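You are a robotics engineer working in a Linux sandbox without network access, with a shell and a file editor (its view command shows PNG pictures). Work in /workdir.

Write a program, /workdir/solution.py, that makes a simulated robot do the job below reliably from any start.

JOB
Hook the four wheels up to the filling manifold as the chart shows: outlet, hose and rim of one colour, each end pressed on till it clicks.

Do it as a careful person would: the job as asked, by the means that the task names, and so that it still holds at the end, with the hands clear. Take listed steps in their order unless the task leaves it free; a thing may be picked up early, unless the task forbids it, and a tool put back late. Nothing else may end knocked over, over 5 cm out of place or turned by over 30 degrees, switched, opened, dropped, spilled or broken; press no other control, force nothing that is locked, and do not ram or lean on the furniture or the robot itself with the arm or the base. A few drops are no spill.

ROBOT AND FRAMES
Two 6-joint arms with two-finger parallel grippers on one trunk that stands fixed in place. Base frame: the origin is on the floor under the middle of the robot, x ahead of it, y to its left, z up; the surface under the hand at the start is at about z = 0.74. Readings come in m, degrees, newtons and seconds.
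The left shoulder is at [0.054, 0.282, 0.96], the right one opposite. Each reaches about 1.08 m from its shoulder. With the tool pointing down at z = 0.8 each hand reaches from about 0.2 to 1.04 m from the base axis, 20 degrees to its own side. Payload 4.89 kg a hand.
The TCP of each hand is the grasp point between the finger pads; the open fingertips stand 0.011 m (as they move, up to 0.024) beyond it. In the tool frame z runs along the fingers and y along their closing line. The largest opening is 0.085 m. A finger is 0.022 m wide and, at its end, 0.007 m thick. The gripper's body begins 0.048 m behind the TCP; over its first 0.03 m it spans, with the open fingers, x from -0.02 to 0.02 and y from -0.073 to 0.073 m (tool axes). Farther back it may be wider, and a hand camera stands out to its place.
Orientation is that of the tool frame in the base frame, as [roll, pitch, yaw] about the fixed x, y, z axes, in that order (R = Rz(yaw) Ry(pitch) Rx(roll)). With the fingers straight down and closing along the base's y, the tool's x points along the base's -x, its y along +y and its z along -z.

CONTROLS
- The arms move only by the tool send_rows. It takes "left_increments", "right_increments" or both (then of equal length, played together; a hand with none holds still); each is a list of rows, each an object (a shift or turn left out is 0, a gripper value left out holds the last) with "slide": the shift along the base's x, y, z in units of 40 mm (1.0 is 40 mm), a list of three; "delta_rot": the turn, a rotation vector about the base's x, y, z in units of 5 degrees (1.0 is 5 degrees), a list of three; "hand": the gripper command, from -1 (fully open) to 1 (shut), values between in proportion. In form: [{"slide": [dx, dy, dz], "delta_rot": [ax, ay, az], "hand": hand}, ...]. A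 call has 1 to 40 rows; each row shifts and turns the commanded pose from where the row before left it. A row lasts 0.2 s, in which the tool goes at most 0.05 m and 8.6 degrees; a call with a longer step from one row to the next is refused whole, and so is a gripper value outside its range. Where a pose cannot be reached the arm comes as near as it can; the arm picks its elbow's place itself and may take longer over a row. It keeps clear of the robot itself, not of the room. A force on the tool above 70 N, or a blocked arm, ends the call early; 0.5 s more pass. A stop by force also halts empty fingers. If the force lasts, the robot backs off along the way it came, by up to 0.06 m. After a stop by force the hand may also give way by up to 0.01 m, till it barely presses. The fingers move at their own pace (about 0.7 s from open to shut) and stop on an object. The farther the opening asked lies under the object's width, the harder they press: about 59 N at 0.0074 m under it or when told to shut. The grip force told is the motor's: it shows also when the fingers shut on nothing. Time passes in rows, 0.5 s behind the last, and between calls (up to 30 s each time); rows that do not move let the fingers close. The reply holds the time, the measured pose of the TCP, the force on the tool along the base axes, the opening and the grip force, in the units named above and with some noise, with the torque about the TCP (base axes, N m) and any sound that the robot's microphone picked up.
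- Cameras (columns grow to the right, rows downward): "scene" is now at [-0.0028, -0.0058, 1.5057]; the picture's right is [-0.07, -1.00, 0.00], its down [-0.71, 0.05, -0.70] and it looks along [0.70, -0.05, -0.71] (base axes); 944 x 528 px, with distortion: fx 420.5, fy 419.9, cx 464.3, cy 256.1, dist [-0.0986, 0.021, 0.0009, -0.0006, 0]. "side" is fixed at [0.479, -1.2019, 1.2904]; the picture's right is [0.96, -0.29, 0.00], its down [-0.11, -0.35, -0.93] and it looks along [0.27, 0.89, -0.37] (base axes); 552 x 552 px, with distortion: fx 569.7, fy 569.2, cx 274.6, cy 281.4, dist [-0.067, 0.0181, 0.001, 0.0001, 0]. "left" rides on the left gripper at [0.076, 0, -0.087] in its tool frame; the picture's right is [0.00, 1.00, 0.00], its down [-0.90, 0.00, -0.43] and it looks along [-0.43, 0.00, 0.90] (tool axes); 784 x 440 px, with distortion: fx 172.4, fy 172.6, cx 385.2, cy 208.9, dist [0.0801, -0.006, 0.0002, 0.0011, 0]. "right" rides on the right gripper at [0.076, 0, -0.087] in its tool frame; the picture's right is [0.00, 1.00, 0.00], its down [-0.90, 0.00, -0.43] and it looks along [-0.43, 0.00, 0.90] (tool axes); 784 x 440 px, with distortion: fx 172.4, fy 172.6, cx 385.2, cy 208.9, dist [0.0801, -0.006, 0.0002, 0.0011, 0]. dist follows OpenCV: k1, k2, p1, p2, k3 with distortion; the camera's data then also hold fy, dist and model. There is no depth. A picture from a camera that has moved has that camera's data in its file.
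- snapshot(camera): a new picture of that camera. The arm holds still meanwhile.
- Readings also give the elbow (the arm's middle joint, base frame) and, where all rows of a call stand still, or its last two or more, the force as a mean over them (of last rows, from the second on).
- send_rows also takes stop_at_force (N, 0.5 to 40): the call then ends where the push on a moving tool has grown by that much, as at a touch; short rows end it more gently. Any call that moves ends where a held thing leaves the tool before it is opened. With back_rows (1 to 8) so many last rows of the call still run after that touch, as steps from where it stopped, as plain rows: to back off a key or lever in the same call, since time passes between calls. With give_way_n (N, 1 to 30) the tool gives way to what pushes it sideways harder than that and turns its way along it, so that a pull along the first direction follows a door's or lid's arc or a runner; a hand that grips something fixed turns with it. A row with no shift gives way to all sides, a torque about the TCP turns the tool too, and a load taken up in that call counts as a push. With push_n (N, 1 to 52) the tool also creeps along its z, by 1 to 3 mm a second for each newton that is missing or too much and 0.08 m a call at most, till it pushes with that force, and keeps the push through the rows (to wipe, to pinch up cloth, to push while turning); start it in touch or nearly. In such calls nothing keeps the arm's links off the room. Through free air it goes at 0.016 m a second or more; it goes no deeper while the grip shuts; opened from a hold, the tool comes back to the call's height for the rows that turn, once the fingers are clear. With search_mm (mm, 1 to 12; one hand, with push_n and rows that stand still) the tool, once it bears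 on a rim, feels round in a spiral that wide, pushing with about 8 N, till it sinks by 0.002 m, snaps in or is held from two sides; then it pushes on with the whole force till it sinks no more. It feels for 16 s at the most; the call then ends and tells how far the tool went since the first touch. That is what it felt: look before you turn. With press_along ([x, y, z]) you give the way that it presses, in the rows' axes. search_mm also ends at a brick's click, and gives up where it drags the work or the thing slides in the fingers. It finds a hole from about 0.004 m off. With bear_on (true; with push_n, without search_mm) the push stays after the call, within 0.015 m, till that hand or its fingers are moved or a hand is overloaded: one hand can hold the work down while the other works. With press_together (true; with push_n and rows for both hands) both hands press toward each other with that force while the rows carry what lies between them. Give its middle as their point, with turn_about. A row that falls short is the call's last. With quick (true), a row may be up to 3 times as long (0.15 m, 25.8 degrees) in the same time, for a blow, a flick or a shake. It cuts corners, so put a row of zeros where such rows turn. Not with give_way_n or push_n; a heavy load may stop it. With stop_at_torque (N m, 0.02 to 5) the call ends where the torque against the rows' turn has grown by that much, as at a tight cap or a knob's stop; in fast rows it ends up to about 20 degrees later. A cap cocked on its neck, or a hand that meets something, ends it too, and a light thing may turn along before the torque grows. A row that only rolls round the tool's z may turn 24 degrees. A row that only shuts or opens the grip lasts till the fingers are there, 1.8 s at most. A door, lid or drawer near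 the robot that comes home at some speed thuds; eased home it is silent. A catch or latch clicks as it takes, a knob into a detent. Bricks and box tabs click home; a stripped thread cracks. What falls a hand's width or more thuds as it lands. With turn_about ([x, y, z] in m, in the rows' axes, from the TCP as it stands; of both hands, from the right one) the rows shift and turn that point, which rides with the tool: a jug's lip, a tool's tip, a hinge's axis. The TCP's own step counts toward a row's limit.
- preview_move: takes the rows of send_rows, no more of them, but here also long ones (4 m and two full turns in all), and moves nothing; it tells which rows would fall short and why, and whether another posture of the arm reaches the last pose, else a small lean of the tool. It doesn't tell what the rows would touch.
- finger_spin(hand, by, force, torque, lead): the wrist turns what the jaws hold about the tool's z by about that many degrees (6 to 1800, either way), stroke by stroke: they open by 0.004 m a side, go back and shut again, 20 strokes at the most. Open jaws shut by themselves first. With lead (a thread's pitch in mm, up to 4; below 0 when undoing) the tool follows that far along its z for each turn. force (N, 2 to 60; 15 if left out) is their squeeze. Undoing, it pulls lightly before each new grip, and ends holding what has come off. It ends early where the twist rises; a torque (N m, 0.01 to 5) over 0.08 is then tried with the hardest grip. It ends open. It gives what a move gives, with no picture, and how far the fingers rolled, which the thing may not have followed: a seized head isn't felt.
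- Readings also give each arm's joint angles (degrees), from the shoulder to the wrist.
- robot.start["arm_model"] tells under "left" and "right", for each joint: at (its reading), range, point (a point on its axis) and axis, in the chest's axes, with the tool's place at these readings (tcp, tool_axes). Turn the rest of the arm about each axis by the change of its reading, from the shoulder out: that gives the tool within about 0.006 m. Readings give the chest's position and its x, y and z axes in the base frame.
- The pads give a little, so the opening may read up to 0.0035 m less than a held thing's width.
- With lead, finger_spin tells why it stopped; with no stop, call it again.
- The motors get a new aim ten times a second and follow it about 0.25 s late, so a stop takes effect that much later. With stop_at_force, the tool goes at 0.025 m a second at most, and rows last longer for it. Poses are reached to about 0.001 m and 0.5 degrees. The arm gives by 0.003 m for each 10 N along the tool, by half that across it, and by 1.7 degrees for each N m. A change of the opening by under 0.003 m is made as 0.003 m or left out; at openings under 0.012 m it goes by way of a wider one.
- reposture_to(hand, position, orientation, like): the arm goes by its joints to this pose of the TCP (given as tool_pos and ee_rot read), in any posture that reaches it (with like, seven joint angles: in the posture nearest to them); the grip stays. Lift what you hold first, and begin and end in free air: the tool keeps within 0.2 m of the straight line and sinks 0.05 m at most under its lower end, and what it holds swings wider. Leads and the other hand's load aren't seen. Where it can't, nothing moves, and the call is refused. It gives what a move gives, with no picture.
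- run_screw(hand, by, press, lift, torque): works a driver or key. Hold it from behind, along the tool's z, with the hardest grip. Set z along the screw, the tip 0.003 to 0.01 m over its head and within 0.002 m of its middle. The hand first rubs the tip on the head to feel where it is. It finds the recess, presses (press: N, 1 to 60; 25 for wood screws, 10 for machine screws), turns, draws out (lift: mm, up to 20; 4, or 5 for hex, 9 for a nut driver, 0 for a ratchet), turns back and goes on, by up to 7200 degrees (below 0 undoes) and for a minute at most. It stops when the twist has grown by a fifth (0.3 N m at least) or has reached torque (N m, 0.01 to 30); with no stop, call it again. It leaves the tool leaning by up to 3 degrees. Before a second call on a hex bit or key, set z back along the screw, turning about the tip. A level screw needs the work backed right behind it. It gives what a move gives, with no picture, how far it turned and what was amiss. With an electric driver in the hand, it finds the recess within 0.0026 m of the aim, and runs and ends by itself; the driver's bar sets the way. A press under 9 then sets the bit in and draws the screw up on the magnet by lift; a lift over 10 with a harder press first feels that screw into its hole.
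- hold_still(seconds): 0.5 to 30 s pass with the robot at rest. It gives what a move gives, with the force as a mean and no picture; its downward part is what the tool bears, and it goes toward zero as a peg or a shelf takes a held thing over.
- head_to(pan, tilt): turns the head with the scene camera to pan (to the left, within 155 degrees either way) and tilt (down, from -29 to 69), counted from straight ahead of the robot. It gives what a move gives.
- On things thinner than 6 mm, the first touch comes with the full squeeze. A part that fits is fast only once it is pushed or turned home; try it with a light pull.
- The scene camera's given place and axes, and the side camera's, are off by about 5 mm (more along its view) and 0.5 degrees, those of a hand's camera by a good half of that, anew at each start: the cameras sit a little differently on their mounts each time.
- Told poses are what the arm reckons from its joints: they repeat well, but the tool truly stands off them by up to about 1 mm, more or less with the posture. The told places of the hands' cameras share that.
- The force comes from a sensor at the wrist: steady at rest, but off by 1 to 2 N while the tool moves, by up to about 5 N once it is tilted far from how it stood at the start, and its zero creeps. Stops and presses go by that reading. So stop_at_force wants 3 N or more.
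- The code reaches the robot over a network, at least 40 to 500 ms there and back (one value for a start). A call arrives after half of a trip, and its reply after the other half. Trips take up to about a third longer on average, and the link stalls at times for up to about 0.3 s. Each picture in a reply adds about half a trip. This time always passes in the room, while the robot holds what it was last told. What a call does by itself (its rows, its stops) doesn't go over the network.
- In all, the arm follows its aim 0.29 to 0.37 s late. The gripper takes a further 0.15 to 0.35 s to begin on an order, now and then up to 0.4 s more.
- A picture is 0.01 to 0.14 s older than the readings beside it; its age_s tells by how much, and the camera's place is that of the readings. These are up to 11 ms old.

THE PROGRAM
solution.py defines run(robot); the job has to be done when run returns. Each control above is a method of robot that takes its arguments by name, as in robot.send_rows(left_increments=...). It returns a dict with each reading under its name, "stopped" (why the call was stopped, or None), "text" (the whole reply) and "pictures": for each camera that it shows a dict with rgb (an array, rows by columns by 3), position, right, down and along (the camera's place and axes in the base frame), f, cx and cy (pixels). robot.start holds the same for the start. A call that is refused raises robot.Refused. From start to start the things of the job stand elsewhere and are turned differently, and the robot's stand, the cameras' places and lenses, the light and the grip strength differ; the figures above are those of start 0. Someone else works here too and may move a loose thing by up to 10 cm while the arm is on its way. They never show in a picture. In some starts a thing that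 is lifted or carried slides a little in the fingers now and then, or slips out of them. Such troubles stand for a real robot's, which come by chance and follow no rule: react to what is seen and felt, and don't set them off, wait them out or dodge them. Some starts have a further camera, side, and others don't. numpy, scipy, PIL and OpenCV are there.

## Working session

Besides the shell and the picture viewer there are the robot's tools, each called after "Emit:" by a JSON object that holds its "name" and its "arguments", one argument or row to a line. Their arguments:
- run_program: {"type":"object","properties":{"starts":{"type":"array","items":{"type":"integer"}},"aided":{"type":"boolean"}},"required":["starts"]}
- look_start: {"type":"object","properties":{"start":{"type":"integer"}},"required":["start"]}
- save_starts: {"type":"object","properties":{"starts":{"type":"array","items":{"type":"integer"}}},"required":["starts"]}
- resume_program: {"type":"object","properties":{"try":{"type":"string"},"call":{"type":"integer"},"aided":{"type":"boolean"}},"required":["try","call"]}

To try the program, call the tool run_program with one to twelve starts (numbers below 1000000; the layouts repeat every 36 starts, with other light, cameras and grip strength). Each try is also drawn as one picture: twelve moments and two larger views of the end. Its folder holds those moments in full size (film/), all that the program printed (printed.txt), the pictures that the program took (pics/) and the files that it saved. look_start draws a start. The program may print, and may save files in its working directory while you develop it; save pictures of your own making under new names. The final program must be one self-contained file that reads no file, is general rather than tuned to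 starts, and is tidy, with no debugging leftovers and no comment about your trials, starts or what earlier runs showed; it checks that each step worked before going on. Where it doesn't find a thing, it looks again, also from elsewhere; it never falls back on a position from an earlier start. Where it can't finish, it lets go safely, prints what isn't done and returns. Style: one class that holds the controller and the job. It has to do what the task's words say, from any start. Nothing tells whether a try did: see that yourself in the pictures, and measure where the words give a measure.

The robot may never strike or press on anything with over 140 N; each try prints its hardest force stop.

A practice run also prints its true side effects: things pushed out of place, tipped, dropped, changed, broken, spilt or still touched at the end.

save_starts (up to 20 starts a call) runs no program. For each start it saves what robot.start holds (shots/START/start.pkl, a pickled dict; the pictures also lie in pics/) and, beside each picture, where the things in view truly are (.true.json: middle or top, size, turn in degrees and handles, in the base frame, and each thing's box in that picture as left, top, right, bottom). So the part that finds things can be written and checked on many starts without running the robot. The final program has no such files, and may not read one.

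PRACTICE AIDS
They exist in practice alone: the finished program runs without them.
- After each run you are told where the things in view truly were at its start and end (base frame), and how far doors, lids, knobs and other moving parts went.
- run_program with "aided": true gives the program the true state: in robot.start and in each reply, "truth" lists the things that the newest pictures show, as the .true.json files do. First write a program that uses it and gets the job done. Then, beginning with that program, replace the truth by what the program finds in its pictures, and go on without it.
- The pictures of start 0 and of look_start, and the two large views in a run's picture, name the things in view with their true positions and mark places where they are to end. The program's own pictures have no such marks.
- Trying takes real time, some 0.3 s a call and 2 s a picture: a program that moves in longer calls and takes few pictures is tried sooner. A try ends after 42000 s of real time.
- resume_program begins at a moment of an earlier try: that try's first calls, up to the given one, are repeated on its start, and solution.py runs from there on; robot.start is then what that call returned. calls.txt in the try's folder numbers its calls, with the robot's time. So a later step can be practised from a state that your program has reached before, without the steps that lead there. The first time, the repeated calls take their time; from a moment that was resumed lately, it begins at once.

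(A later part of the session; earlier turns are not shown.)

View /workdir/runs/029_start98/film.png

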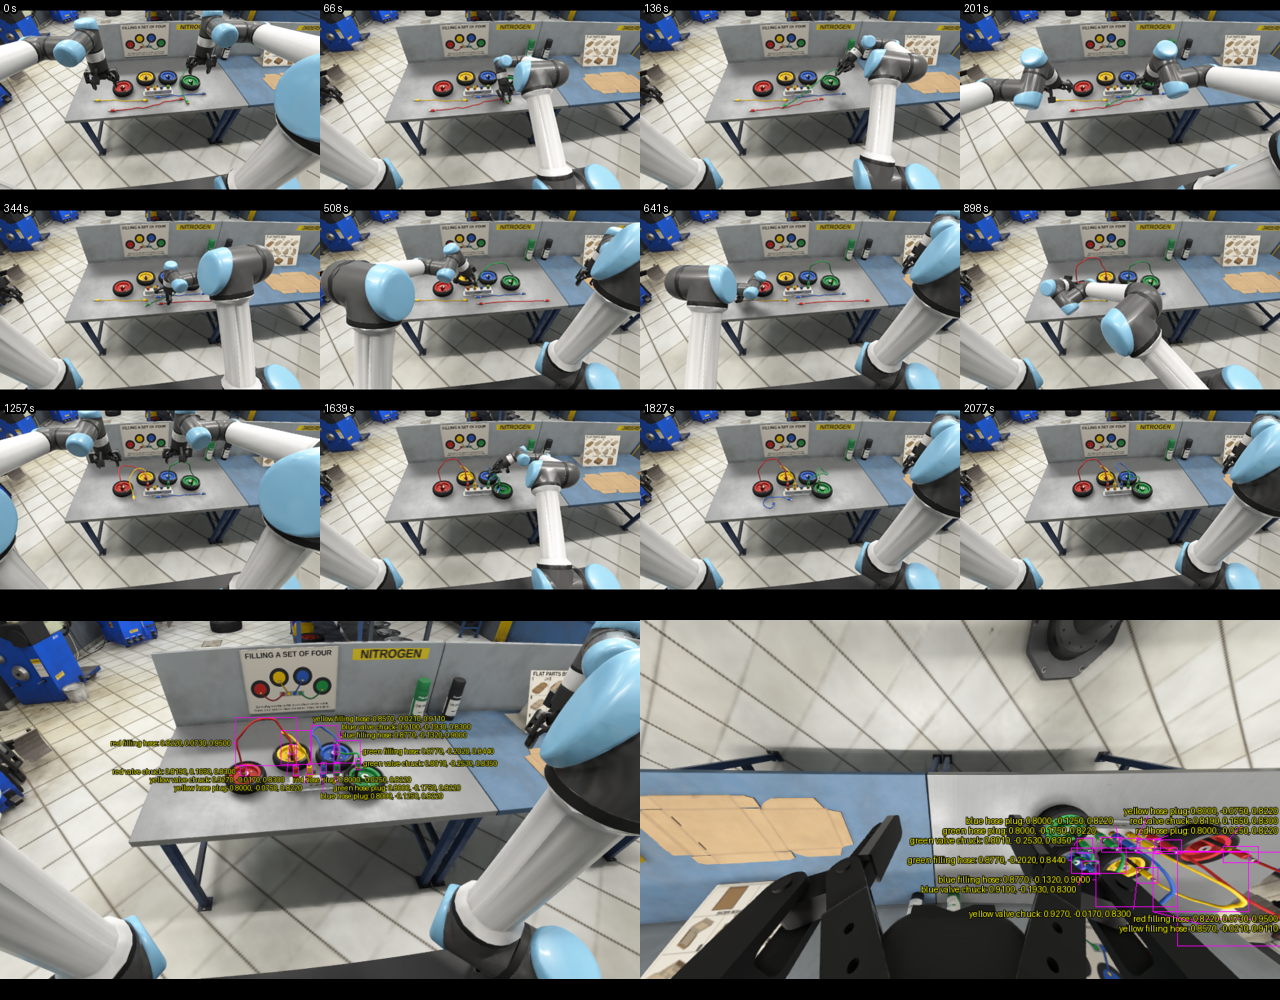

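```bash
cd /workdir && cat tmp/press.py; python3 tmp/press.py runs/029* runs/026* | cut -c1-220 | head -150
```

```text
import re,sys
for f in sys.argv[1:]:
    L=open(f+'/log.txt').read().split('\n'); step=''
    for i,l in enumerate(L):
        if l.startswith('STEP'): step=' '.join(l.split()[2:5])
        if l.startswith(' > press_on'):
            out=[]; j=i+1; p0=None
            while not L[j].startswith('PRESS') and j<len(L)-1:
                m=re.search(r'\[([-\d.]+), ([-\d.]+), ([-\d.]+)\] F \[([-\d.]+), ([-\d.]+), ([-\d.]+)\]',L[j]); 
                if m and j>i+1:
                    v=list(map(float,m.groups())); p0=p0 or v
                    out.append('%s%.1f:%.0f%s'%('S' if 'search_mm' in L[j] else '',(v[2]-p0[2])*1000,v[5]-p0[5],'!' if 'snap' in L[j] else '')); last=v
                j+=1
            print(f[-8:],step,L[j][6:],'xy %.1f %.1f |'%((last[0]-p0[0])*1000,(last[1]-p0[1])*1000) if p0 else '',' '.join(out))
start102 left yellow chuck True  xy 0.0 1.6 | 0.0:0 0.0:0 -5.8:1 -5.9:6 -6.2:11 -6.9:14 -7.4:19 -8.5:23 -8.6:27 -8.8:33 -13.5:31! -13.1:1 -13.0:-1 -13.0:1 -13.0:0
start102 right yellow plug True  xy 1.5 1.6 | 0.0:0 0.1:0 -7.2:-1 -6.7:5 -8.8:7 -12.6:7 -13.0:10 -13.5:14 -13.9:19 -13.9:24 -14.0:29 -14.3:35 -14.4:37 -14.6:42 -20.1:38! -20.1:6 -20.0:2 -20.0:1
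start102 right blue chuck True  xy -2.7 2.4 | 0.0:0 0.2:-0 -1.3:1 S-5.6:1 -5.1:1 -5.1:6 -5.2:11 -5.3:16 -5.6:21 -6.6:24 -6.7:28 -11.5:26! -11.2:1 -11.1:-0 -11.1:-0
start102 left blue plug True  xy -0.5 2.1 | 0.0:0 0.0:-0 -7.4:1 -7.5:6 -8.5:10 -12.3:9 -12.8:13 -13.7:18 -14.1:22 -14.8:26 -14.9:32 -19.1:30! -18.9:3 -19.0:-1
start102 right green chuck True  xy -0.7 0.1 | 0.0:0 0.0:0 -6.6:0 -6.6:7 -7.0:13 -8.0:16 -10.6:17 -10.9:22 -13.2:26! -12.9:-2 -12.9:-2 -12.9:0
start102 left green plug True  xy -3.2 1.6 | 0.0:0 0.1:-0 -4.5:0 S-13.3:2 -12.8:-0 -12.9:5 -13.2:10 -14.1:14 -14.9:17 -17.5:18 -18.4:22! -19.7:24 -19.4:5 -19.2:1
start102 left red chuck True  xy -7.5 -2.7 | 0.0:0 0.1:-0 -1.9:1 S-6.6:-1 -5.5:-2 -5.6:4 -6.0:10 -7.2:15 -7.7:20 -8.6:24 -8.9:32 -9.3:36 -11.1:40 -12.5:42! -11.6:-4 -12.6:-1 -12.5:-1
start102 left red plug True  xy -2.0 1.3 | 0.0:0 0.1:0 -6.5:1 S-9.4:1 -9.1:0 -9.2:5 -9.4:10 -13.4:9 -13.6:13 -14.3:18 -14.5:22 -16.1:27 -16.2:32 -16.4:37 -20.6:35! -20.0:3 -19.9:2 -19.9:0
start103 left yellow plug True  xy -0.6 -0.8 | 0.0:0 0.1:0 -6.5:-0 S-9.0:8 -8.8:9 -11.2:9 -11.4:15 -12.4:19 -12.5:24 -14.3:27 -14.4:31 -14.5:36 -18.0:35! -17.7:4 -17.6:-0 -17.6:1
start103 left yellow chuck True  xy -2.0 -0.7 | 0.0:0 0.0:0 -5.1:-0 S-8.2:-1 -7.8:1 -7.9:6 -8.0:9 -8.1:14 -8.8:20 -13.3:17! -13.3:21 -13.4:27 -13.2:3 -13.1:3
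start103 left blue plug True  xy 0.2 -0.9 | 0.0:0 0.1:0 -9.9:1 -10.0:6 -10.4:11 -14.1:9 -14.4:15 -15.0:19 -15.6:22 -16.6:25 -16.7:29 -20.8:28! -20.4:6 -20.2:2 -20.1:-2
start103 right blue chuck True  xy -1.3 0.0 | 0.0:0 0.1:0 -5.9:1 -5.9:7 -6.4:11 -6.7:16 -7.6:20 -7.8:25 -11.0:24 -13.1:28! -13.0:2 -13.0:1
start103 right red chuck True  xy -2.6 -1.0 | 0.0:0 0.1:-0 -4.5:-0 S-6.7:-0 -5.8:-0 -5.8:4 -5.9:9 -6.1:13 -7.2:16 -7.8:20 -8.3:22 -12.5:23! -12.6:27 -12.3:8 -12.1:2 -12.0:0
start103 right red plug True  xy -0.6 -1.6 | 0.0:0 0.0:-0 -8.0:1 -7.8:6 -8.5:10 -12.3:9 -12.5:13 -13.1:16 -14.1:21 -15.0:24 -18.4:23! -18.5:28 -18.2:5 -18.1:1 -18.1:1
start103 right green chuck True  xy -2.3 1.2 | 0.0:0 0.1:0 -6.2:2 -6.7:6 -7.2:11 -8.6:17 -11.1:18 -13.2:20! -13.2:27 -12.5:-5 -13.1:0
start103 left green plug True  xy -1.6 -0.8 | 0.0:0 0.1:-0 -7.2:-2 -6.3:4 -7.4:6 -8.5:10 -12.1:8 -12.5:14 -13.0:16 -13.7:20 -18.2:18! -18.2:22 -18.3:27 -18.1:6 -18.3:1 -18.2:0
start114 left red plug True  xy 0.7 0.9 | 0.0:0 0.2:0 -7.4:0 -7.3:6 -7.9:10 -8.7:13 -12.9:11 -13.0:16 -13.6:21 -13.7:25 -14.8:29 -14.9:34 -15.1:38 -19.7:35! -19.3:4 -19.3:1 -19.3:2 -19.2:0
start114 left red chuck True  xy -7.7 -0.3 | 0.0:0 0.2:0 -5.5:1 S-8.7:0 -8.2:2 -8.3:7 -8.5:14 -9.0:18 -11.6:18 -13.7:22! -13.7:30 -13.0:-5 -13.5:-1
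start114 left yellow plug True  xy 0.5 0.3 | 0.0:0 0.0:0 -10.6:2 -10.7:7 -13.6:7 -14.5:10 -15.1:14 -15.6:18 -16.3:23 -17.4:27 -21.2:25! -20.7:2 -20.6:1
start114 right yellow chuck True  xy -2.5 0.8 | 0.0:0 0.1:-0 -5.4:1 S-6.2:-0 -6.0:1 -6.0:6 -6.0:11 -6.1:15 -7.0:18 -7.5:22 -8.3:25 -8.4:29 -12.4:27! -12.2:6 -12.1:1 -12.1:-0 -12.1:-0
start114 right blue chuck True  xy -11.8 3.9 | 0.0:0 0.1:0 -4.4:1 S-6.8:9 -7.0:8 -7.1:14 -7.2:19 -8.1:23 -8.2:26 -8.3:32 -12.6:30! -12.3:1 -12.3:1 -12.3:1
start114 left blue plug True  xy -0.5 -0.6 | 0.0:0 0.0:-0 -7.9:1 -7.9:6 -8.1:12 -12.4:9 -12.5:12 -13.1:17 -13.3:21 -14.5:24 -14.6:29 -18.0:27! -18.7:4 -18.6:1 -18.5:-2
start114 right green chuck True  xy -1.3 -0.6 | 0.0:0 0.1:0 -3.8:1 S-8.8:-1 -8.6:0 -8.7:7 -8.7:14 -9.6:18 -10.8:23 -10.9:28 -14.6:26! -14.4:-2 -14.4:-2 -14.4:3
start114 left green plug True  xy -4.2 0.7 | 0.0:0 0.1:0 -4.3:0 S-10.8:-3 -10.6:-4 -10.8:2 -11.0:7 -13.3:7 -14.2:11 -14.7:14 -16.1:18 -16.2:22 -19.8:22! -19.9:27 -19.6:6 -19.4:3 -19.3:-2
start120 right red plug True  xy 2.0 -2.1 | 0.0:0 -0.4:0 -3.6:1 S-13.0:2 -12.7:2 -12.7:6 -12.8:12 -13.5:15 -14.1:19 -16.8:18 -18.4:21! -18.6:26 -18.3:4 -18.3:1
start120 left red chuck True  xy -0.4 0.2 | 0.0:0 0.0:0 -7.2:1 -7.3:6 -7.5:12 -7.8:17 -9.3:20 -9.8:25 -10.1:29 -14.1:28! -13.8:2 -13.7:0
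start120 right green chuck True  xy -0.9 0.5 | 0.0:0 0.1:0 -7.0:1 -7.0:7 -7.8:12 -8.8:17 -9.7:21 -13.2:19! -13.3:25 -13.1:-2 -13.2:0
start120 left green plug True  xy 0.3 -0.5 | 0.0:0 0.1:0 -7.0:-1 S-12.4:2 -11.6:0 -11.7:5 -12.5:11 -12.9:16 -13.0:22 -13.1:27 -13.3:32 -13.6:38 -13.9:41 -14.3:46 -23.2:37! -22.9:4 -22.8:-3
start120 right blue chuck True  xy -10.9 -3.9 | 0.0:0 0.2:-0 -5.6:1 S-6.9:7 -6.7:7 -6.9:13 -7.1:18 -8.0:22 -8.3:27 -12.0:25! -12.9:-1 -12.9:0
start120 left blue plug False  xy 7.4 1.8 | 0.0:0 0.0:0 -6.1:1 S-21.6:2 -21.0:1 -23.1:3 -23.0:0 26.9:-1
start120 left blue plug False  xy 1.3 0.0 | 0.0:0 0.0:0 -16.7:0 -19.9:0 -21.7:3 24.8:-0
start120 left blue plug True [('blue', 'plug')] xy -6.2 2.2 | 0.0:0 0.0:0 -9.2:2 -9.3:6 -9.5:12 -9.7:17 -9.8:22 -10.1:27 -11.2:31 -13.8:30 -17.1:30 -20.1:30 -23.9:29 -23.2:2 -23.1:1
start120 left blue plug True  xy -1.8 0.3 | 0.0:0 0.0:0 -10.4:-3 -10.3:0 -10.4:5 -11.8:8 -12.7:12 -13.5:16 -14.6:18 -17.7:18! -18.2:24 -18.2:28 -18.1:5 -18.0:1
start120 left yellow chuck True  xy 0.1 0.9 | 0.0:0 0.0:-0 -6.8:1 -6.9:6 -7.0:11 -7.6:15 -8.3:19 -8.8:22 -13.5:20! -13.8:25 -13.5:4 -13.5:0 -13.5:0
start120 left yellow plug True  xy 0.4 0.3 | 0.0:0 0.1:-0 -11.0:-3 -11.0:1 -11.8:5 -13.4:8 -14.4:13 -15.1:17 -15.6:21 -15.7:27 -15.9:32 -16.1:37 -16.3:41 -21.7:36! -21.4:-4 -21.4:-0
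start123 left yellow plug True  xy 1.0 2.0 | 0.0:0 0.0:-0 -6.5:-3 S-12.2:-0 -11.6:-0 -11.7:6 -11.8:12 -12.3:16 -13.2:20 -17.2:19! -17.3:23 -17.3:29 -17.1:2 -17.1:0 -17.1:0
start123 left yellow chuck True  xy -7.1 10.2 | 0.0:0 0.0:0 -5.8:2 S-7.9:8 -7.7:9 -7.7:14 -7.9:19 -9.0:22 -9.8:26 -10.0:31 -13.7:29! -13.5:3 -13.5:2 -13.5:-0
start123 left red chuck True  xy -2.4 5.7 | 0.0:0 0.1:-0 -3.6:1 S-5.1:7 -5.2:6 -5.3:14 -5.5:21 -8.3:20 -8.5:27 -8.8:32 -13.4:28! -12.5:-5 -12.9:-1
start123 left red plug True  xy 2.7 2.1 | 0.0:0 0.0:-0 -6.3:-2 S-9.0:-0 -8.9:0 -8.9:5 -9.0:10 -11.1:12 -11.4:16 -12.2:19 -12.5:25 -13.6:29 -13.7:32 -14.1:37 -14.3:42 -15.3:46 -20.2:42! -19.8:6 -19.7:2 -19.5:0
start123 right blue plug True  xy -1.7 2.1 | 0.0:0 0.0:-0 -3.2:2 S-9.6:2 -9.0:0 -9.1:7 -9.2:13 -11.4:15 -11.7:21 -11.9:25 -12.2:31 -12.5:37 -12.9:42 -14.7:43 -21.9:35! -21.5:-1 -21.6:1 -21.6:0 -21.6:0
start123 left blue chuck True  xy -3.3 -0.3 | 0.0:0 0.0:0 -2.1:1 S-6.2:3 -5.6:1 -5.7:5 -5.7:10 -6.0:14 -6.9:18 -7.0:22 -8.6:25 -8.7:30 -8.9:34 -9.1:37 -11.6:38! -10.9:11 -10.7:3 -10.6:-3
start123 right green chuck True  xy -1.3 0.3 | 0.0:0 0.0:-0 -7.4:-1 -7.4:5 -7.5:12 -8.8:15 -9.7:20 -13.5:19! -13.6:26 -12.7:-5 -13.7:2
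start123 right green plug True  xy -7.2 0.3 | 0.0:0 0.2:0 -2.8:0 S-10.8:0 -10.5:1 -10.5:5 -10.7:10 -12.3:13 -12.8:16 -13.3:22 -14.2:26 -15.0:30 -19.4:28! -18.9:4 -18.8:0
start132 right blue plug True  xy 0.7 0.2 | 0.0:0 0.0:0 -8.0:1 -8.0:5 -8.1:11 -11.4:9 -12.2:15 -12.7:19 -13.0:24 -16.3:22! -17.7:-4 -17.7:0 -17.7:0
start132 right blue chuck True  xy 0.4 0.6 | 0.0:0 0.1:0 -5.7:1 -5.8:6 -6.0:11 -7.0:15 -7.6:18 -10.3:18 -11.2:24! -12.5:26 -12.0:3 -11.9:-0 -11.9:0
start132 right green chuck True  xy -9.2 3.1 | 0.0:0 0.1:0 -5.8:1 S-8.5:8 -8.1:9 -8.1:15 -8.3:22 -11.3:22 -12.9:25! -13.0:30 -12.5:-5 -12.8:2
start132 left green plug True  xy 0.2 0.1 | 0.0:0 0.1:0 -8.5:1 -8.5:6 -8.6:10 -12.4:8 -12.7:13 -13.2:16 -13.9:21 -14.4:24 -18.8:22! -18.9:26 -18.7:7 -18.7:1 -18.6:0
start132 left yellow chuck True  xy -0.4 1.4 | 0.0:0 0.1:0 -6.4:-1 -6.4:4 -6.7:9 -8.3:12 -8.8:16 -11.8:18 -12.6:22! -14.2:25 -14.0:1 -14.0:1
start132 left yellow plug True  xy 0.4 -1.0 | 0.0:0 0.2:-0 -7.2:1 -7.3:6 -7.7:10 -11.7:8 -11.8:13 -12.7:17 -12.8:22 -14.2:24 -14.3:30 -14.5:34 -18.8:32! -18.5:6 -18.5:2 -18.4:-3
start132 left red plug True [('red', 'plug')] xy -1.5 -2.5 | 0.0:0 0.0:0 -4.8:2 S-11.4:3 -10.8:1 -10.9:7 -12.9:10 -13.2:16 -13.4:22 -13.7:27 -13.9:34 -14.4:40 -16.6:42 -23.4:32 -23.1:-5 -23.0:1 -23.0:1
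start132 left red chuck True  xy -0.7 -0.3 | 0.0:0 0.0:-0 -7.5:-0 -7.5:4 -7.7:11 -8.7:15 -11.4:17 -13.3:19! -13.3:26 -13.0:-2 -13.1:-0
_start37 right blue plug True  xy -1.5 -1.4 | 0.0:0 0.1:-0 -3.7:0 S-9.9:0 -9.0:-0 -9.1:5 -10.9:8 -11.7:12 -12.2:17 -13.2:21 -13.4:27 -17.3:25! -17.3:-1 -17.2:-1 -17.3:3 -17.2:0
_start37 right blue chuck True  xy -8.4 2.3 | 0.0:0 0.0:0 -4.3:2 S-7.9:7 -7.7:7 -7.7:12 -8.3:17 -9.1:22 -9.8:26 -13.8:23! -13.8:29 -13.7:4 -13.7:1
_start37 right green chuck True  xy -0.5 0.8 | 0.0:0 0.1:-0 -6.8:0 -6.8:4 -7.1:11 -7.4:17 -8.7:22 -9.9:27 -13.6:25! -13.2:-2 -13.2:-2 -13.3:3
_start37 right green plug True  xy -1.4 -2.2 | 0.0:0 0.0:-0 -5.6:-1 S-14.1:0 -13.0:1 -13.1:5 -13.3:11 -14.2:14 -16.4:15 -19.1:17! -19.2:21 -19.3:27 -19.0:3 -18.9:-1
_start37 left yellow chuck True  xy -6.0 0.1 | 0.0:0 0.1:0 -5.2:1 S-7.4:-1 -6.4:-3 -6.4:3 -6.5:8 -6.7:13 -6.9:18 -7.8:22 -9.1:25 -9.2:30 -9.4:35 -13.1:33! -12.8:6 -12.7:-0 -12.7:-0
_start37 left yellow plug True  xy 0.9 -1.7 | 0.0:0 0.0:0 -8.4:-1 -8.3:3 -8.4:8 -11.6:8 -12.4:13 -12.6:17 -14.0:20 -14.1:25 -14.9:28 -14.9:33 -15.0:38 -15.2:43 -21.9:38! -21.7:6 -21.6:1 -21.6:0
_start37 left red chuck True  xy -5.2 0.4 | 0.0:0 0.1:0 -4.4:1 S-7.3:6 -7.3:6 -7.3:11 -7.3:18 -7.6:24 -10.8:22 -12.5:24! -12.6:0 -12.6:0
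_start37 left red plug True  xy -1.8 -1.9 | 0.0:0 0.0:0 -3.1:1 S-11.6:1 -11.5:0 -11.6:5 -12.0:10 -12.5:14 -13.0:19 -13.0:25 -13.1:29 -13.3:34 -13.5:40 -13.8:46 -24.2:33! -23.6:3 -23.5:1
_start41 left yellow plug True  xy -0.1 1.5 | 0.0:0 0.0:-0 -3.2:1 S-11.1:2 -10.2:1 -10.3:6 -10.3:11 -10.8:15 -10.9:20 -11.2:25 -11.5:30 -11.7:36 -12.0:38 -15.5:39 -22.6:32! -22.1:0 -22.1:2 -22.0:3 -22.0:-3
_start41 left yellow chuck True  xy 0.2 0.1 | 0.0:0 0.1:0 -6.5:1 -6.9:6 -8.0:8 -8.7:13 -9.8:17 -10.3:21 -14.2:17! -14.7:23 -15.1:28 -14.5:5 -14.3:1
_start41 left red chuck True  xy -7.1 -4.4 | 0.0:0 0.1:-1 -1.9:0 S-7.1:1 -6.5:0 -6.5:6 -6.7:13 -7.9:18 -8.5:22 -8.9:28 -9.6:32 -10.8:36 -11.8:40! -10.9:-4 -11.8:-2 -11.9:1 -11.9:-0
_start41 left red plug True  xy -0.1 -0.4 | 0.0:0 0.2:0 -9.0:0 -8.9:6 -11.7:6 -12.7:10 -13.2:15 -13.8:19 -14.7:23 -19.2:21! -19.3:26 -19.1:3 -18.9:1
_start41 right blue plug True  xy -1.0 0.3 | 0.0:0 0.1:0 -12.6:-4 -12.0:3 -13.2:6 -14.1:10 -14.4:13 -15.2:18 -16.1:22 -20.5:19! -20.5:24 -20.3:5 -19.8:-2
_start41 right blue chuck True  xy -1.3 2.4 | 0.0:0 0.0:-0 -5.1:1 S-6.4:1 -6.4:1 -6.4:5 -6.4:10 -6.5:14 -6.7:18 -7.0:22 -8.0:26 -8.1:29 -9.3:32 -9.4:36 -13.5:35! -13.3:10 -13.2:2 -13.1:0 -12.9:0
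_start41 left green chuck True  xy -3.0 11.0 | 0.0:0 0.0:0 -4.9:1 S-7.6:8 -7.5:6 -7.6:10 -7.7:14 -7.8:19 -8.5:22 -8.7:26 -12.9:24! -12.6:7 -12.4:2 -12.4:1
_start41 left green plug True  xy -1.3 -0.8 | 0.0:0 0.0:0 -8.6:-3 -7.5:4 -8.7:6 -11.4:6 -12.8:9 -13.5:13 -14.3:17 -14.9:20 -18.9:18! -19.4:23 -19.5:28 -19.2:4 -19.4:1 -19.2:3
_start85 left blue plug True  xy -0.3 -0.7 | 0.0:0 0.1:0 -8.4:1 -8.5:7 -8.6:11 -12.3:11 -13.0:15 -13.4:20 -13.6:24 -17.3:23 -18.8:28! -18.6:-0 -18.6:-0 -18.5:0
_start85 right blue chuck True  xy -0.7 0.7 | 0.0:0 0.1:0 -6.6:0 -6.6:6 -6.8:11 -7.0:16 -8.1:18 -8.2:23 -9.8:27 -9.8:31 -10.1:36 -14.6:34! -14.0:3 -14.5:1 -14.5:0
_start85 right green chuck True  xy -1.3 0.7 | 0.0:0 0.0:-0 -6.8:-0 -6.9:7 -7.9:12 -8.4:18 -9.4:21 -10.1:26 -14.3:24! -13.7:-6 -14.0:1
_start85 left green plug True  xy -0.8 0.4 | 0.0:0 0.0:-0 -11.6:-5 -11.7:-1 -11.8:4 -12.6:8 -13.4:12 -14.2:16 -16.9:16 -17.1:20 -19.0:22! -19.1:26 -19.0:6 -18.9:2 -18.8:1
_start85 left yellow chuck True [('yellow', 'chuck')] xy -10.9 -3.8 | 0.0:0 0.1:0 -3.6:1 S-5.9:10 -5.5:10 -5.5:14 -6.0:18 -6.7:23 -6.9:28 -7.5:32 -8.5:37 -11.6:35 -16.2:32 -15.7:3 -15.8:1 -15.6:-0
_start85 left red chuck True  xy -1.6 -0.2 | 0.0:0 0.0:0 -6.7:1 -6.8:7 -7.0:13 -7.7:17 -8.8:21 -9.0:27 -12.3:26 -14.1:28! -13.8:-1 -13.8:-0 -13.9:0
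_start85 left red plug True  xy 0.1 -0.4 | 0.0:0 0.1:0 -9.2:1 -9.2:6 -9.5:10 -12.9:8 -13.6:13 -14.1:17 -14.8:22 -16.1:25 -16.3:30 -16.4:36 -19.9:34! -19.3:3 -19.3:2 -19.3:1
_start86 left yellow plug True  xy 0.5 2.7 | 0.0:0 0.1:0 -1.7:2 S-11.2:2 -10.3:2 -10.4:6 -10.4:12 -11.4:16 -11.6:21 -14.7:20 -17.0:22! -17.1:28 -16.8:2 -16.8:1
_start86 left yellow chuck True  xy -12.2 4.3 | 0.0:0 0.1:0 -5.2:1 S-7.1:7 -6.7:8 -6.7:13 -6.8:18 -7.8:21 -8.3:25 -8.4:29 -8.9:34 -13.1:34! -12.5:3 -12.4:1
_start86 left red chuck True  xy -4.1 2.3 | 0.0:0 -0.3:-1 -4.3:-1 S-6.7:-1 -6.7:1 -6.7:7 -6.8:13 -7.2:16 -8.3:21 -12.3:18! -12.3:25 -12.1:-1 -12.1:-1 -12.1:-0
_start86 left red plug True  xy 1.9 2.3 | 0.0:0 0.0:0 -8.6:-2 -8.7:3 -8.9:7 -12.4:6 -13.1:10 -13.8:14 -14.1:18 -15.1:22 -15.1:28 -15.2:34 -15.5:39 -15.5:43 -20.9:38! -20.3:-0 -20.2:-0 -20.1:0
_start86 right blue plug True  xy -0.3 2.2 | 0.0:0 -0.1:-0 -8.4:-1 -8.4:4 -8.7:8 -12.3:6 -12.9:11 -13.0:15 -13.8:18 -15.2:21 -15.3:26 -15.5:31 -19.3:30! -19.0:5 -18.8:1
_start86 right blue chuck True  xy -0.7 -1.9 | 0.0:0 0.0:0 -7.0:1 -7.2:6 -8.4:9 -9.6:11 -10.1:15 -11.1:18 -14.5:17! -14.6:21 -14.7:25 -14.4:7 -14.3:3 -14.2:-0
_start86 right green chuck True  xy -1.1 1.4 | 0.0:0 0.0:-0 -5.9:-0 -6.0:5 -6.7:10 -8.1:14 -9.2:17 -11.9:17 -12.8:22! -13.9:26 -13.5:-1 -13.5:0
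_start86 left green plug True  xy 0.2 1.9 | 0.0:0 0.0:-0 -7.2:-3 S-13.0:1 -12.0:0 -12.1:5 -12.2:10 -12.8:14 -13.5:17 -14.0:22 -18.5:19! -18.5:25 -18.3:5 -18.3:0
_start89 left blue plug True  xy -0.3 0.1 | 0.0:0 0.2:-0 -8.2:0 -8.2:4 -8.3:10 -11.4:9 -12.5:15 -12.8:20 -15.6:19 -18.0:21! -18.0:25 -17.8:1 -17.8:1
_start89 right blue chuck True  xy -4.7 -2.6 | 0.0:0 0.0:0 -3.7:1 S-7.1:0 -6.6:2 -6.6:6 -6.7:11 -7.0:16 -7.4:21 -8.3:24 -8.5:28 -12.7:25! -13.0:0 -12.9:1 -12.9:0
_start89 right green chuck True  xy -1.2 0.0 | 0.0:0 0.1:0 -6.0:1 -6.1:7 -6.4:14 -7.9:18 -8.4:21 -12.6:20! -12.6:25 -12.5:-2 -12.5:0
_start89 left green plug True  xy -1.3 -0.2 | 0.0:0 -0.1:0 -11.9:1 -11.9:5 -12.2:10 -13.0:13 -13.9:17 -14.6:20 -18.2:20! -18.2:25 -18.1:4 -18.2:3
_start89 left yellow chuck True  xy -0.1 0.9 | 0.0:0 0.1:0 -6.4:1 -6.5:6 -6.8:11 -7.8:16 -8.4:20 -10.9:20 -13.2:22! -13.2:28 -12.9:2 -12.9:0
_start89 left yellow plug True  xy 0.0 -0.8 | 0.0:0 0.0:-0 -5.8:-0 S-6.8:7 -6.6:6 -6.6:12 -10.8:10 -10.9:14 -11.3:19 -11.7:24 -12.6:27 -12.7:31 -17.0:29! -16.8:4 -16.7:0 -16.6:-0
_start89 left red chuck True  xy -1.7 0.7 | 0.0:0 0.2:0 -3.7:1 S-6.6:0 -6.3:1 -6.3:7 -6.4:12 -7.4:17 -10.4:17! -11.9:20 -12.0:27 -11.6:-1 -11.6:-0
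_start89 right red plug True  xy 0.0 1.2 | 0.0:0 0.1:-0 -13.4:7 -14.2:10 -15.0:14 -16.0:18 -19.3:16! -20.3:21 -20.4:25 -20.2:6 -19.9:0
_start98 right green chuck True  xy -3.1 2.2 | 0.0:0 0.1:-0 -4.5:1 S-8.4:1 -8.2:1 -8.2:7 -8.3:14 -9.4:19 -13.1:17! -13.1:23 -13.1:30 -12.8:-3 -12.8:0
_start98 left green plug True  xy -0.7 -0.4 | 0.0:0 0.1:-0 -6.7:1 S-7.5:1 -7.4:0 -7.5:4 -7.6:9 -11.2:9 -11.5:14 -12.1:16 -12.5:22 -12.6:26 -14.1:29 -14.2:34 -18.1:32! -17.8:7 -17.7:0
_start98 right red plug True  xy 0.1 -0.7 | 0.0:0 0.1:0 -10.0:-2 -9.9:1 -11.3:7 -12.1:10 -12.7:14 -13.5:20 -14.7:23 -18.5:21! -18.5:26 -18.3:2 -18.2:0
_start98 right red chuck True  xy -0.5 -1.5 | 0.0:0 0.1:0 -3.6:2 S-7.2:1 -6.9:1 -7.0:6 -7.1:10 -7.2:15 -7.5:19 -8.5:22 -8.6:26 -11.8:24 -13.6:28! -13.1:6 -13.1:2 -13.1:0
_start98 right yellow chuck True  xy -0.1 -1.4 | 0.0:0 0.0:0 -5.8:1 -5.9:6 -6.1:10 -6.3:14 -7.2:17 -8.2:22 -8.5:27 -8.7:30 -13.0:28! -12.7:6 -12.6:-1 -12.5:-0
_start98 left yellow plug True  xy 0.2 -0.1 | 0.0:0 -0.1:0 -8.1:-0 -7.8:5 -8.4:10 -9.5:13 -13.3:10 -13.4:15 -13.9:20 -14.4:25 -14.5:29 -14.5:34 -14.8:38 -15.0:43 -15.6:48 -23.8:39! -23.6:5 -23.5:-0 -23.4:0
_start98 right blue chuck False  xy 4.6 -5.7 | 0.0:0 0.2:-0 -3.0:1 S-13.2:1 -13.2:0 -15.5:3 -17.2:4 -17.3:1 -17.3:0 26.9:-1
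_start98 right blue chuck True [('blue', 'chuck')] xy 3.6 -8.3 | 0.0:0 0.0:-0 -1.5:1 S-10.0:1 -10.1:0 -11.1:4 -11.2:10 -11.4:15 -11.8:21 -12.3:26 -13.0:29 -14.8:32 -16.4:34 -16.8:39 -16.3:2 -16.3:0 -16.3:-0
_start98 right blue chuck True  xy -6.8 6.8 | 0.0:0 0.0:-0 -5.7:0 S-8.4:7 -8.1:6 -8.2:10 -8.2:16 -8.4:22 -11.8:21 -13.5:23! -13.5:29 -13.3:3 -13.2:-1
_start98 left blue plug True  xy -0.5 -0.5 | 0.0:0 0.0:0 -12.4:1 -12.5:5 -12.7:10 -13.4:13 -14.1:17 -16.4:16 -18.6:19! -18.6:24 -18.6:28 -18.5:6 -18.5:3 -18.5:1
start110 right yellow plug True  xy 0.5 -0.3 | 0.0:0 0.2:0 -6.3:1 S-7.6:8 -7.1:7 -7.2:12 -10.9:11 -11.1:18 -12.0:22 -12.3:27 -12.4:31 -17.5:28! -17.2:-3 -17.1:-0 -17.2:3
start110 left yellow chuck True  xy -1.5 2.7 | 0.0:0 0.1:-0 -5.9:0 S-7.8:-2 -7.3:-3 -7.4:4 -7.4:8 -7.6:13 -8.5:18 -9.1:21 -13.4:18! -13.6:24 -13.7:28 -13.4:4 -13.4:1 -13.4:2
start110 right blue plug True  xy 1.0 -0.7 | 0.0:0 0.1:0 -10.7:-3 -10.8:3 -12.9:7 -13.4:12 -14.5:17 -17.2:17 -17.9:24 -19.6:26! -19.3:-5 -19.2:0 -19.2:0
start110 right blue chuck True  xy -0.1 0.2 | 0.0:0 0.1:0 -5.2:0 -5.3:6 -5.6:11 -6.9:15 -7.4:18 -11.6:17! -11.6:24 -11.7:30 -11.4:-1 -11.4:0
start110 right green chuck True  xy -3.0 -0.4 | 0.0:0 0.0:0 -6.2:1 -6.3:7 -6.5:14 -7.1:18 -8.2:23 -9.4:26 -9.5:34 -13.2:30! -11.7:-7 -12.9:-0 -12.9:2
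start110 left green plug True  xy -0.5 -0.2 | 0.0:0 -0.1:0 -11.6:1 -11.6:5 -11.8:10 -12.5:13 -13.2:17 -14.0:20 -17.9:19! -18.0:24 -18.2:29 -17.7:5 -17.6:2 -17.6:1
start110 left red plug True  xy 0.4 -0.5 | 0.0:0 0.0:0 -8.8:1 -8.7:8 -11.5:7 -12.9:10 -13.1:15 -14.2:20 -14.3:25 -17.4:24 -19.5:26! -19.3:1 -19.2:-0 -19.2:-0 -19.2:1
start110 right red chuck True  xy -5.9 -3.8 | 0.0:0 0.0:0 -5.0:1 S-8.0:8 -7.9:8 -8.0:12 -8.1:16 -8.2:21 -10.7:20 -12.6:23! -12.7:27 -12.4:9 -12.1:1 -12.0:1
start111 right green chuck True  xy -0.8 -0.3 | 0.0:0 0.0:0 -5.6:0 -5.6:6 -5.9:12 -7.8:15 -8.3:20 -9.3:23 -9.4:28 -9.6:33 -13.6:32! -13.3:2 -13.3:0 -13.3:-3
start111 left green plug True  xy 2.5 2.3 | 0.0:0 0.1:-0 -5.0:2 S-14.3:1 -13.5:1 -13.5:6 -13.7:11 -14.4:16 -14.6:20 -16.1:23 -16.2:27 -16.4:32 -20.1:32! -19.8:2 -19.7:1 -19.7:1
start111 left blue plug True  xy 2.7 0.9 | 0.0:0 0.0:-0 -5.5:1 S-10.9:1 -10.2:2 -10.1:7 -13.6:6 -14.2:12 -14.7:16 -15.4:21 -16.6:26 -16.8:32 -20.9:30! -20.4:-4 -20.4:-1 -20.5:3
start111 right blue chuck True  xy -0.8 -2.1 | 0.0:0 0.0:0 -4.6:1 S-7.3:1 -7.1:0 -7.2:5 -7.7:9 -7.8:15 -8.5:18 -8.8:22 -10.4:24 -10.6:29 -10.7:34 -14.5:34! -14.2:5 -14.1:3 -14.2:-2
start111 left yellow chuck True  xy -0.3 0.0 | 0.0:0 0.1:0 -7.4:0 -7.4:5 -7.7:10 -8.0:15 -8.3:18 -9.2:23 -10.4:26 -10.6:31 -14.9:29! -14.6:3 -14.5:1
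start111 left yellow plug True [('yellow', 'plug')] xy 2.0 0.3 | 0.0:0 0.2:0 -8.6:1 -8.7:6 -9.3:11 -10.1:14 -13.5:13 -13.5:19 -13.7:24 -13.9:28 -14.3:31 -14.7:37 -18.3:36 -24.4:31 -24.0:4 -23.8:1
start111 left red chuck True  xy -1.7 4.8 | 0.0:0 0.1:-0 -4.4:1 S-9.5:1 -8.3:1 -8.4:7 -8.5:13 -9.3:18 -12.7:17! -13.9:21 -13.9:27 -13.4:-2 -13.5:0
start111 left red plug True  xy 3.0 1.3 | 0.0:0 0.3:0 -2.9:1 S-12.9:1 -11.8:0 -11.9:5 -12.1:10 -12.8:14 -13.6:18 -18.0:16! -18.1:22 -18.2:26 -18.0:4 -18.3:0 -18.3:0
_start40 right blue plug True  xy 0.3 -2.0 | 0.0:0 0.2:0 -7.5:-3 -7.6:3 -7.7:8 -9.2:10 -12.1:10 -13.0:15 -13.1:19 -13.9:22 -14.0:28 -17.9:26! -18.4:-2 -18.4:1
_start40 right blue chuck True  xy -11.1 -5.3 | 0.0:0 0.1:0 -4.6:-0 S-6.0:7 -6.1:7 -6.1:12 -6.3:17 -7.2:21 -7.3:27 -11.6:24! -12.0:-0 -12.0:-0
_start40 right green chuck True  xy -2.9 2.2 | 0.0:0 0.1:-0 -5.8:0 S-7.0:5 -7.1:5 -7.2:11 -7.2:17 -8.2:22 -9.1:27 -9.2:33 -13.8:31! -13.1:-5 -13.6:2
_start40 left green plug True  xy 0.5 -1.2 | 0.0:0 0.1:0 -8.2:2 -8.3:7 -8.8:10 -12.2:9 -12.7:15 -13.5:18 -13.7:22 -15.4:25 -15.5:29 -15.6:33 -15.8:38 -19.5:37! -19.2:9 -19.0:1 -18.9:-1
_start40 left yellow plug True  xy 1.5 -0.8 | 0.0:0 0.1:0 -6.8:0 S-10.8:0 -10.4:-0 -10.4:6 -11.3:11 -11.4:15 -12.1:20 -12.3:26 -15.9:24 -17.6:27! -17.4:-1 -17.4:2 -17.1:1
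_start40 left yellow chuck True  xy 0.1 -0.6 | 0.0:0 0.0:-0 -7.4:1 -7.5:6 -7.8:11 -8.8:14 -9.4:18 -13.9:17! -13.9:22 -14.1:26 -13.6:4 -13.6:1 -13.5:-3
_start40 left red chuck True  xy -6.4 -4.9 | 0.0:0 0.1:0 -5.2:2 S-8.6:6 -8.7:6 -8.8:13 -8.9:20 -9.0:26 -12.8:24! -11.8:-6 -12.8:-1 -12.9:-2 -13.0:2
_start40 left red plug True  xy 1.2 -0.3 | 0.0:0 0.0:0 -9.3:-0 -9.4:5 -9.8:9 -13.7:8 -14.6:13 -14.8:18 -15.4:22 -15.6:27 -18.8:25 -20.4:28! -20.2:6 -20.0:1
_start44 left blue plug True  xy 0.3 -0.9 | 0.0:0 0.0:0 -8.2:0 -8.2:6 -8.3:11 -12.3:9 -12.8:15 -13.5:20 -13.8:26 -17.7:24! -18.3:-9 -18.4:1
_start44 right blue chuck True  xy -2.7 -0.2 | 0.0:0 -0.3:0 -4.3:1 S-8.6:1 -8.6:0 -8.7:5 -8.8:10 -9.4:15 -10.5:19 -14.1:18! -14.2:22 -14.2:28 -14.0:4 -13.9:1 -13.9:-1 -13.8:0
_start44 left yellow plug True  xy 0.5 -1.6 | 0.0:0 0.2:-0 -8.6:0 -8.7:6 -12.0:6 -12.2:10 -13.3:15 -14.3:21 -14.5:27 -18.3:24! -18.7:-7 -18.9:0
_start44 right yellow chuck True [('yellow', 'chuck')] xy 0.5 -0.9 | 0.0:0 0.0:-0 -7.5:6 -7.8:11 -8.5:13 -9.2:17 -9.4:20 -10.2:24 -10.4:27 -11.6:31 -11.8:34 -11.9:39 -12.0:43 -12.3:47 -13.4:49 -13.0:14 -12.7:5 -12.6:1
_start44 right green chuck True  xy 0.0 -0.7 | 0.0:0 0.1:0 -6.8:1 -6.9:8 -7.3:13 -8.0:16 -8.5:22 -13.2:19! -13.2:25 -13.1:-2 -13.1:0
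_start44 left green plug True  xy -0.5 -1.0 | 0.0:0 0.0:0 -11.3:-5 -10.8:2 -11.8:7 -12.4:10 -13.5:14 -14.0:18 -17.4:17! -18.9:20 -18.9:24 -19.0:29 -18.8:6 -18.6:1
_start44 left red chuck True  xy -1.2 -1.0 | 0.0:0 0.1:-0 -5.5:1 -6.2:6 -7.2:11 -7.9:15 -8.7:20 -12.8:19! -12.8:25 -12.6:-2 -12.5:-3 -12.5:-0 -12.5:0
_start44 left red plug True  xy 2.5 -0.9 | 0.0:0 -0.1:0 -1.7:1 S-9.2:-0 -8.8:-3 -8.9:3 -9.0:8 -10.8:10 -11.5:13 -12.2:18 -13.2:20 -13.5:25 -13.6:31 -13.8:34 -18.5:32! -18.1:5 -18.0:-0 -17.9:3
_start46 right blue plug True  xy -0.1 0.9 | 0.0:0 0.0:0 -9.6:-1 -9.6:3 -9.7:9 -13.3:8 -14.1:14 -14.5:18 -14.7:23 -18.2:22 -19.9:25! -19.7:1 -19.7:-1 -19.7:3
_start46 right blue chuck True  xy -3.4 2.9 | 0.0:0 0.1:0 -3.7:2 S-7.1:2 -6.8:1 -6.9:6 -6.9:11 -7.1:16 -7.5:21 -8.3:23 -9.6:27 -9.7:32 -13.4:31! -13.3:3 -13.2:0 -13.3:0
_start46 right green chuck True  xy -0.9 0.2 | 0.0:0 0.2:0 -6.9:-0 -6.9:4 -7.1:11 -8.1:16 -9.0:20 -11.7:19 -13.4:23! -13.4:30 -13.1:-2 -13.2:0
_start46 left green plug True  xy -0.1 1.2 | 0.0:0 0.0:-0 -9.3:1 -9.3:5 -9.6:11 -13.2:8 -13.5:13 -14.2:16 -14.8:20 -15.0:24 -18.3:23 -20.1:26! -19.8:4 -19.7:2
_start46 left yellow plug True  xy 0.3 0.4 | 0.0:0 0.0:-0 -12.0:0 -12.0:4 -12.1:11 -13.2:15 -15.4:16 -17.7:18! -17.9:25 -17.5:-1 -17.5:-1 -17.5:0
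_start46 right yellow chuck True [('yellow', 'chuck')] xy -2.0 0.2 | 0.0:0 0.1:0 -5.9:0 -6.0:5 -6.2:8 -7.6:11 -7.9:15 -8.9:18 -9.4:21 -9.8:24 -10.4:28 -10.5:32 -10.9:36 -16.9:33 -16.7:8 -16.4:4 -16.3:1
_start46 left red chuck True  xy -9.5 -3.0 | 0.0:0 0.1:0 -5.5:1 S-7.6:5 -7.2:6 -7.3:12 -7.5:18 -8.5:23 -9.4:28 -13.1:26! -12.9:-3 -12.9:-0
_start46 left red plug True  xy 0.2 1.1 | 0.0:0 0.0:-0 -8.2:-3 -7.9:2 -8.0:7 -8.8:11 -12.6:8 -12.7:13 -13.8:18 -14.0:21 -15.2:25 -15.4:30 -15.7:35 -19.9:34! -19.5:3 -19.4:1 -19.3:2
_start47 left blue plug True  xy -1.8 0.8 | 0.0:0 0.0:0 -9.1:-0 -9.2:7 -9.4:13 -13.2:10 -13.9:15 -14.1:20 -15.3:24 -15.4:28 -19.7:27! -19.4:-4 -19.4:2 -19.4:1
_start47 right blue chuck True  xy -0.1 -0.3 | 0.0:0 0.1:-0 -6.5:-0 -6.5:5 -6.8:11 -7.6:15 -8.4:19 -8.8:24 -13.4:21! -13.4:26 -13.3:3 -13.2:0 -13.2:0
_start47 left yellow chuck True  xy -3.3 4.5 | 0.0:0 0.2:-0 -4.6:-0 S-7.1:8 -6.2:6 -6.3:13 -6.4:17 -7.6:21 -8.1:25 -12.7:24! -12.2:0 -12.2:0
_start47 left yellow plug True  xy -1.4 0.5 | 0.0:0 0.1:0 -4.6:-0 S-12.1:0 -11.9:-0 -11.9:5 -12.2:10 -12.8:14 -13.8:18 -14.3:22 -14.4:27 -18.5:26! -18.4:4 -18.4:1 -18.3:0
_start47 left red plug True  xy -0.7 0.2 | 0.0:0 0.0:-0 -11.8:-6 -11.5:2 -12.4:6 -13.1:10 -14.2:13 -15.2:16 -18.7:16! -19.2:21 -19.2:26 -18.9:3 -18.8:0
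_start47 left red chuck True  xy -1.1 0.5 | 0.0:0 0.1:-0 -6.1:0 -6.2:7 -6.6:10 -7.1:18 -8.0:21 -10.9:23 -13.2:24! -13.3:31 -13.0:-3 -13.0:0
_start47 right green chuck True  xy -7.8 0.7 | 0.0:0 0.0:0 -5.7:0 S-7.6:1 -6.7:1 -6.8:7 -6.9:14 -7.4:19 -7.6:24 -9.1:27 -9.3:35 -13.7:34! -12.8:-5 -13.2:-1 -13.2:3 -13.2:0
_start47 left green plug True  xy -1.7 0.0 | 0.0:0 0.0:0 -6.4:-0 S-8.9:7 -8.5:7 -8.9:12 -12.8:10 -13.0:15 -13.6:19 -13.8:22 -14.7:26 -14.9:30 -15.5:34 -19.2:34! -18.8:6 -18.7:2 -18.7:0
_start49 left blue plug True  xy -0.1 -0.4 | 0.0:0 -0.1:-0 -8.9:1 -8.9:5 -9.0:11 -12.5:10 -13.4:16 -14.0:20 -15.2:24 -15.3:28 -19.2:26! -18.8:-3 -18.8:0 -18.8:0
_start49 right blue chuck True  xy -0.6 -0.2 | 0.0:0 0.1:0 -6.5:1 -6.5:6 -6.8:11 -7.3:16 -7.8:20 -8.8:23 -9.5:28 -9.6:32 -13.9:30! -13.8:3 -13.7:2 -13.7:1
```

```bash
cd /workdir && ls && wc -l src/* && ls runs | tail -20
```

```text
build.sh
pics
runs
shots
solution.py
src
start0
tmp
  155 src/a_head.py
  189 src/b_vision.py
  112 src/c_find.py
  287 src/c_find2.py
   75 src/d_arm.py
  467 src/e_plan.py
  443 src/f_job.py
 1728 total
026_start49
026_start50
026_start52
026_start53
026_start55
026_start67
027_start50
028_start49
029_start102
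029_start103
029_start114
029_start120
029_start123
029_start132
029_start37
029_start41
029_start85
029_start86
029_start89
029_start98
```

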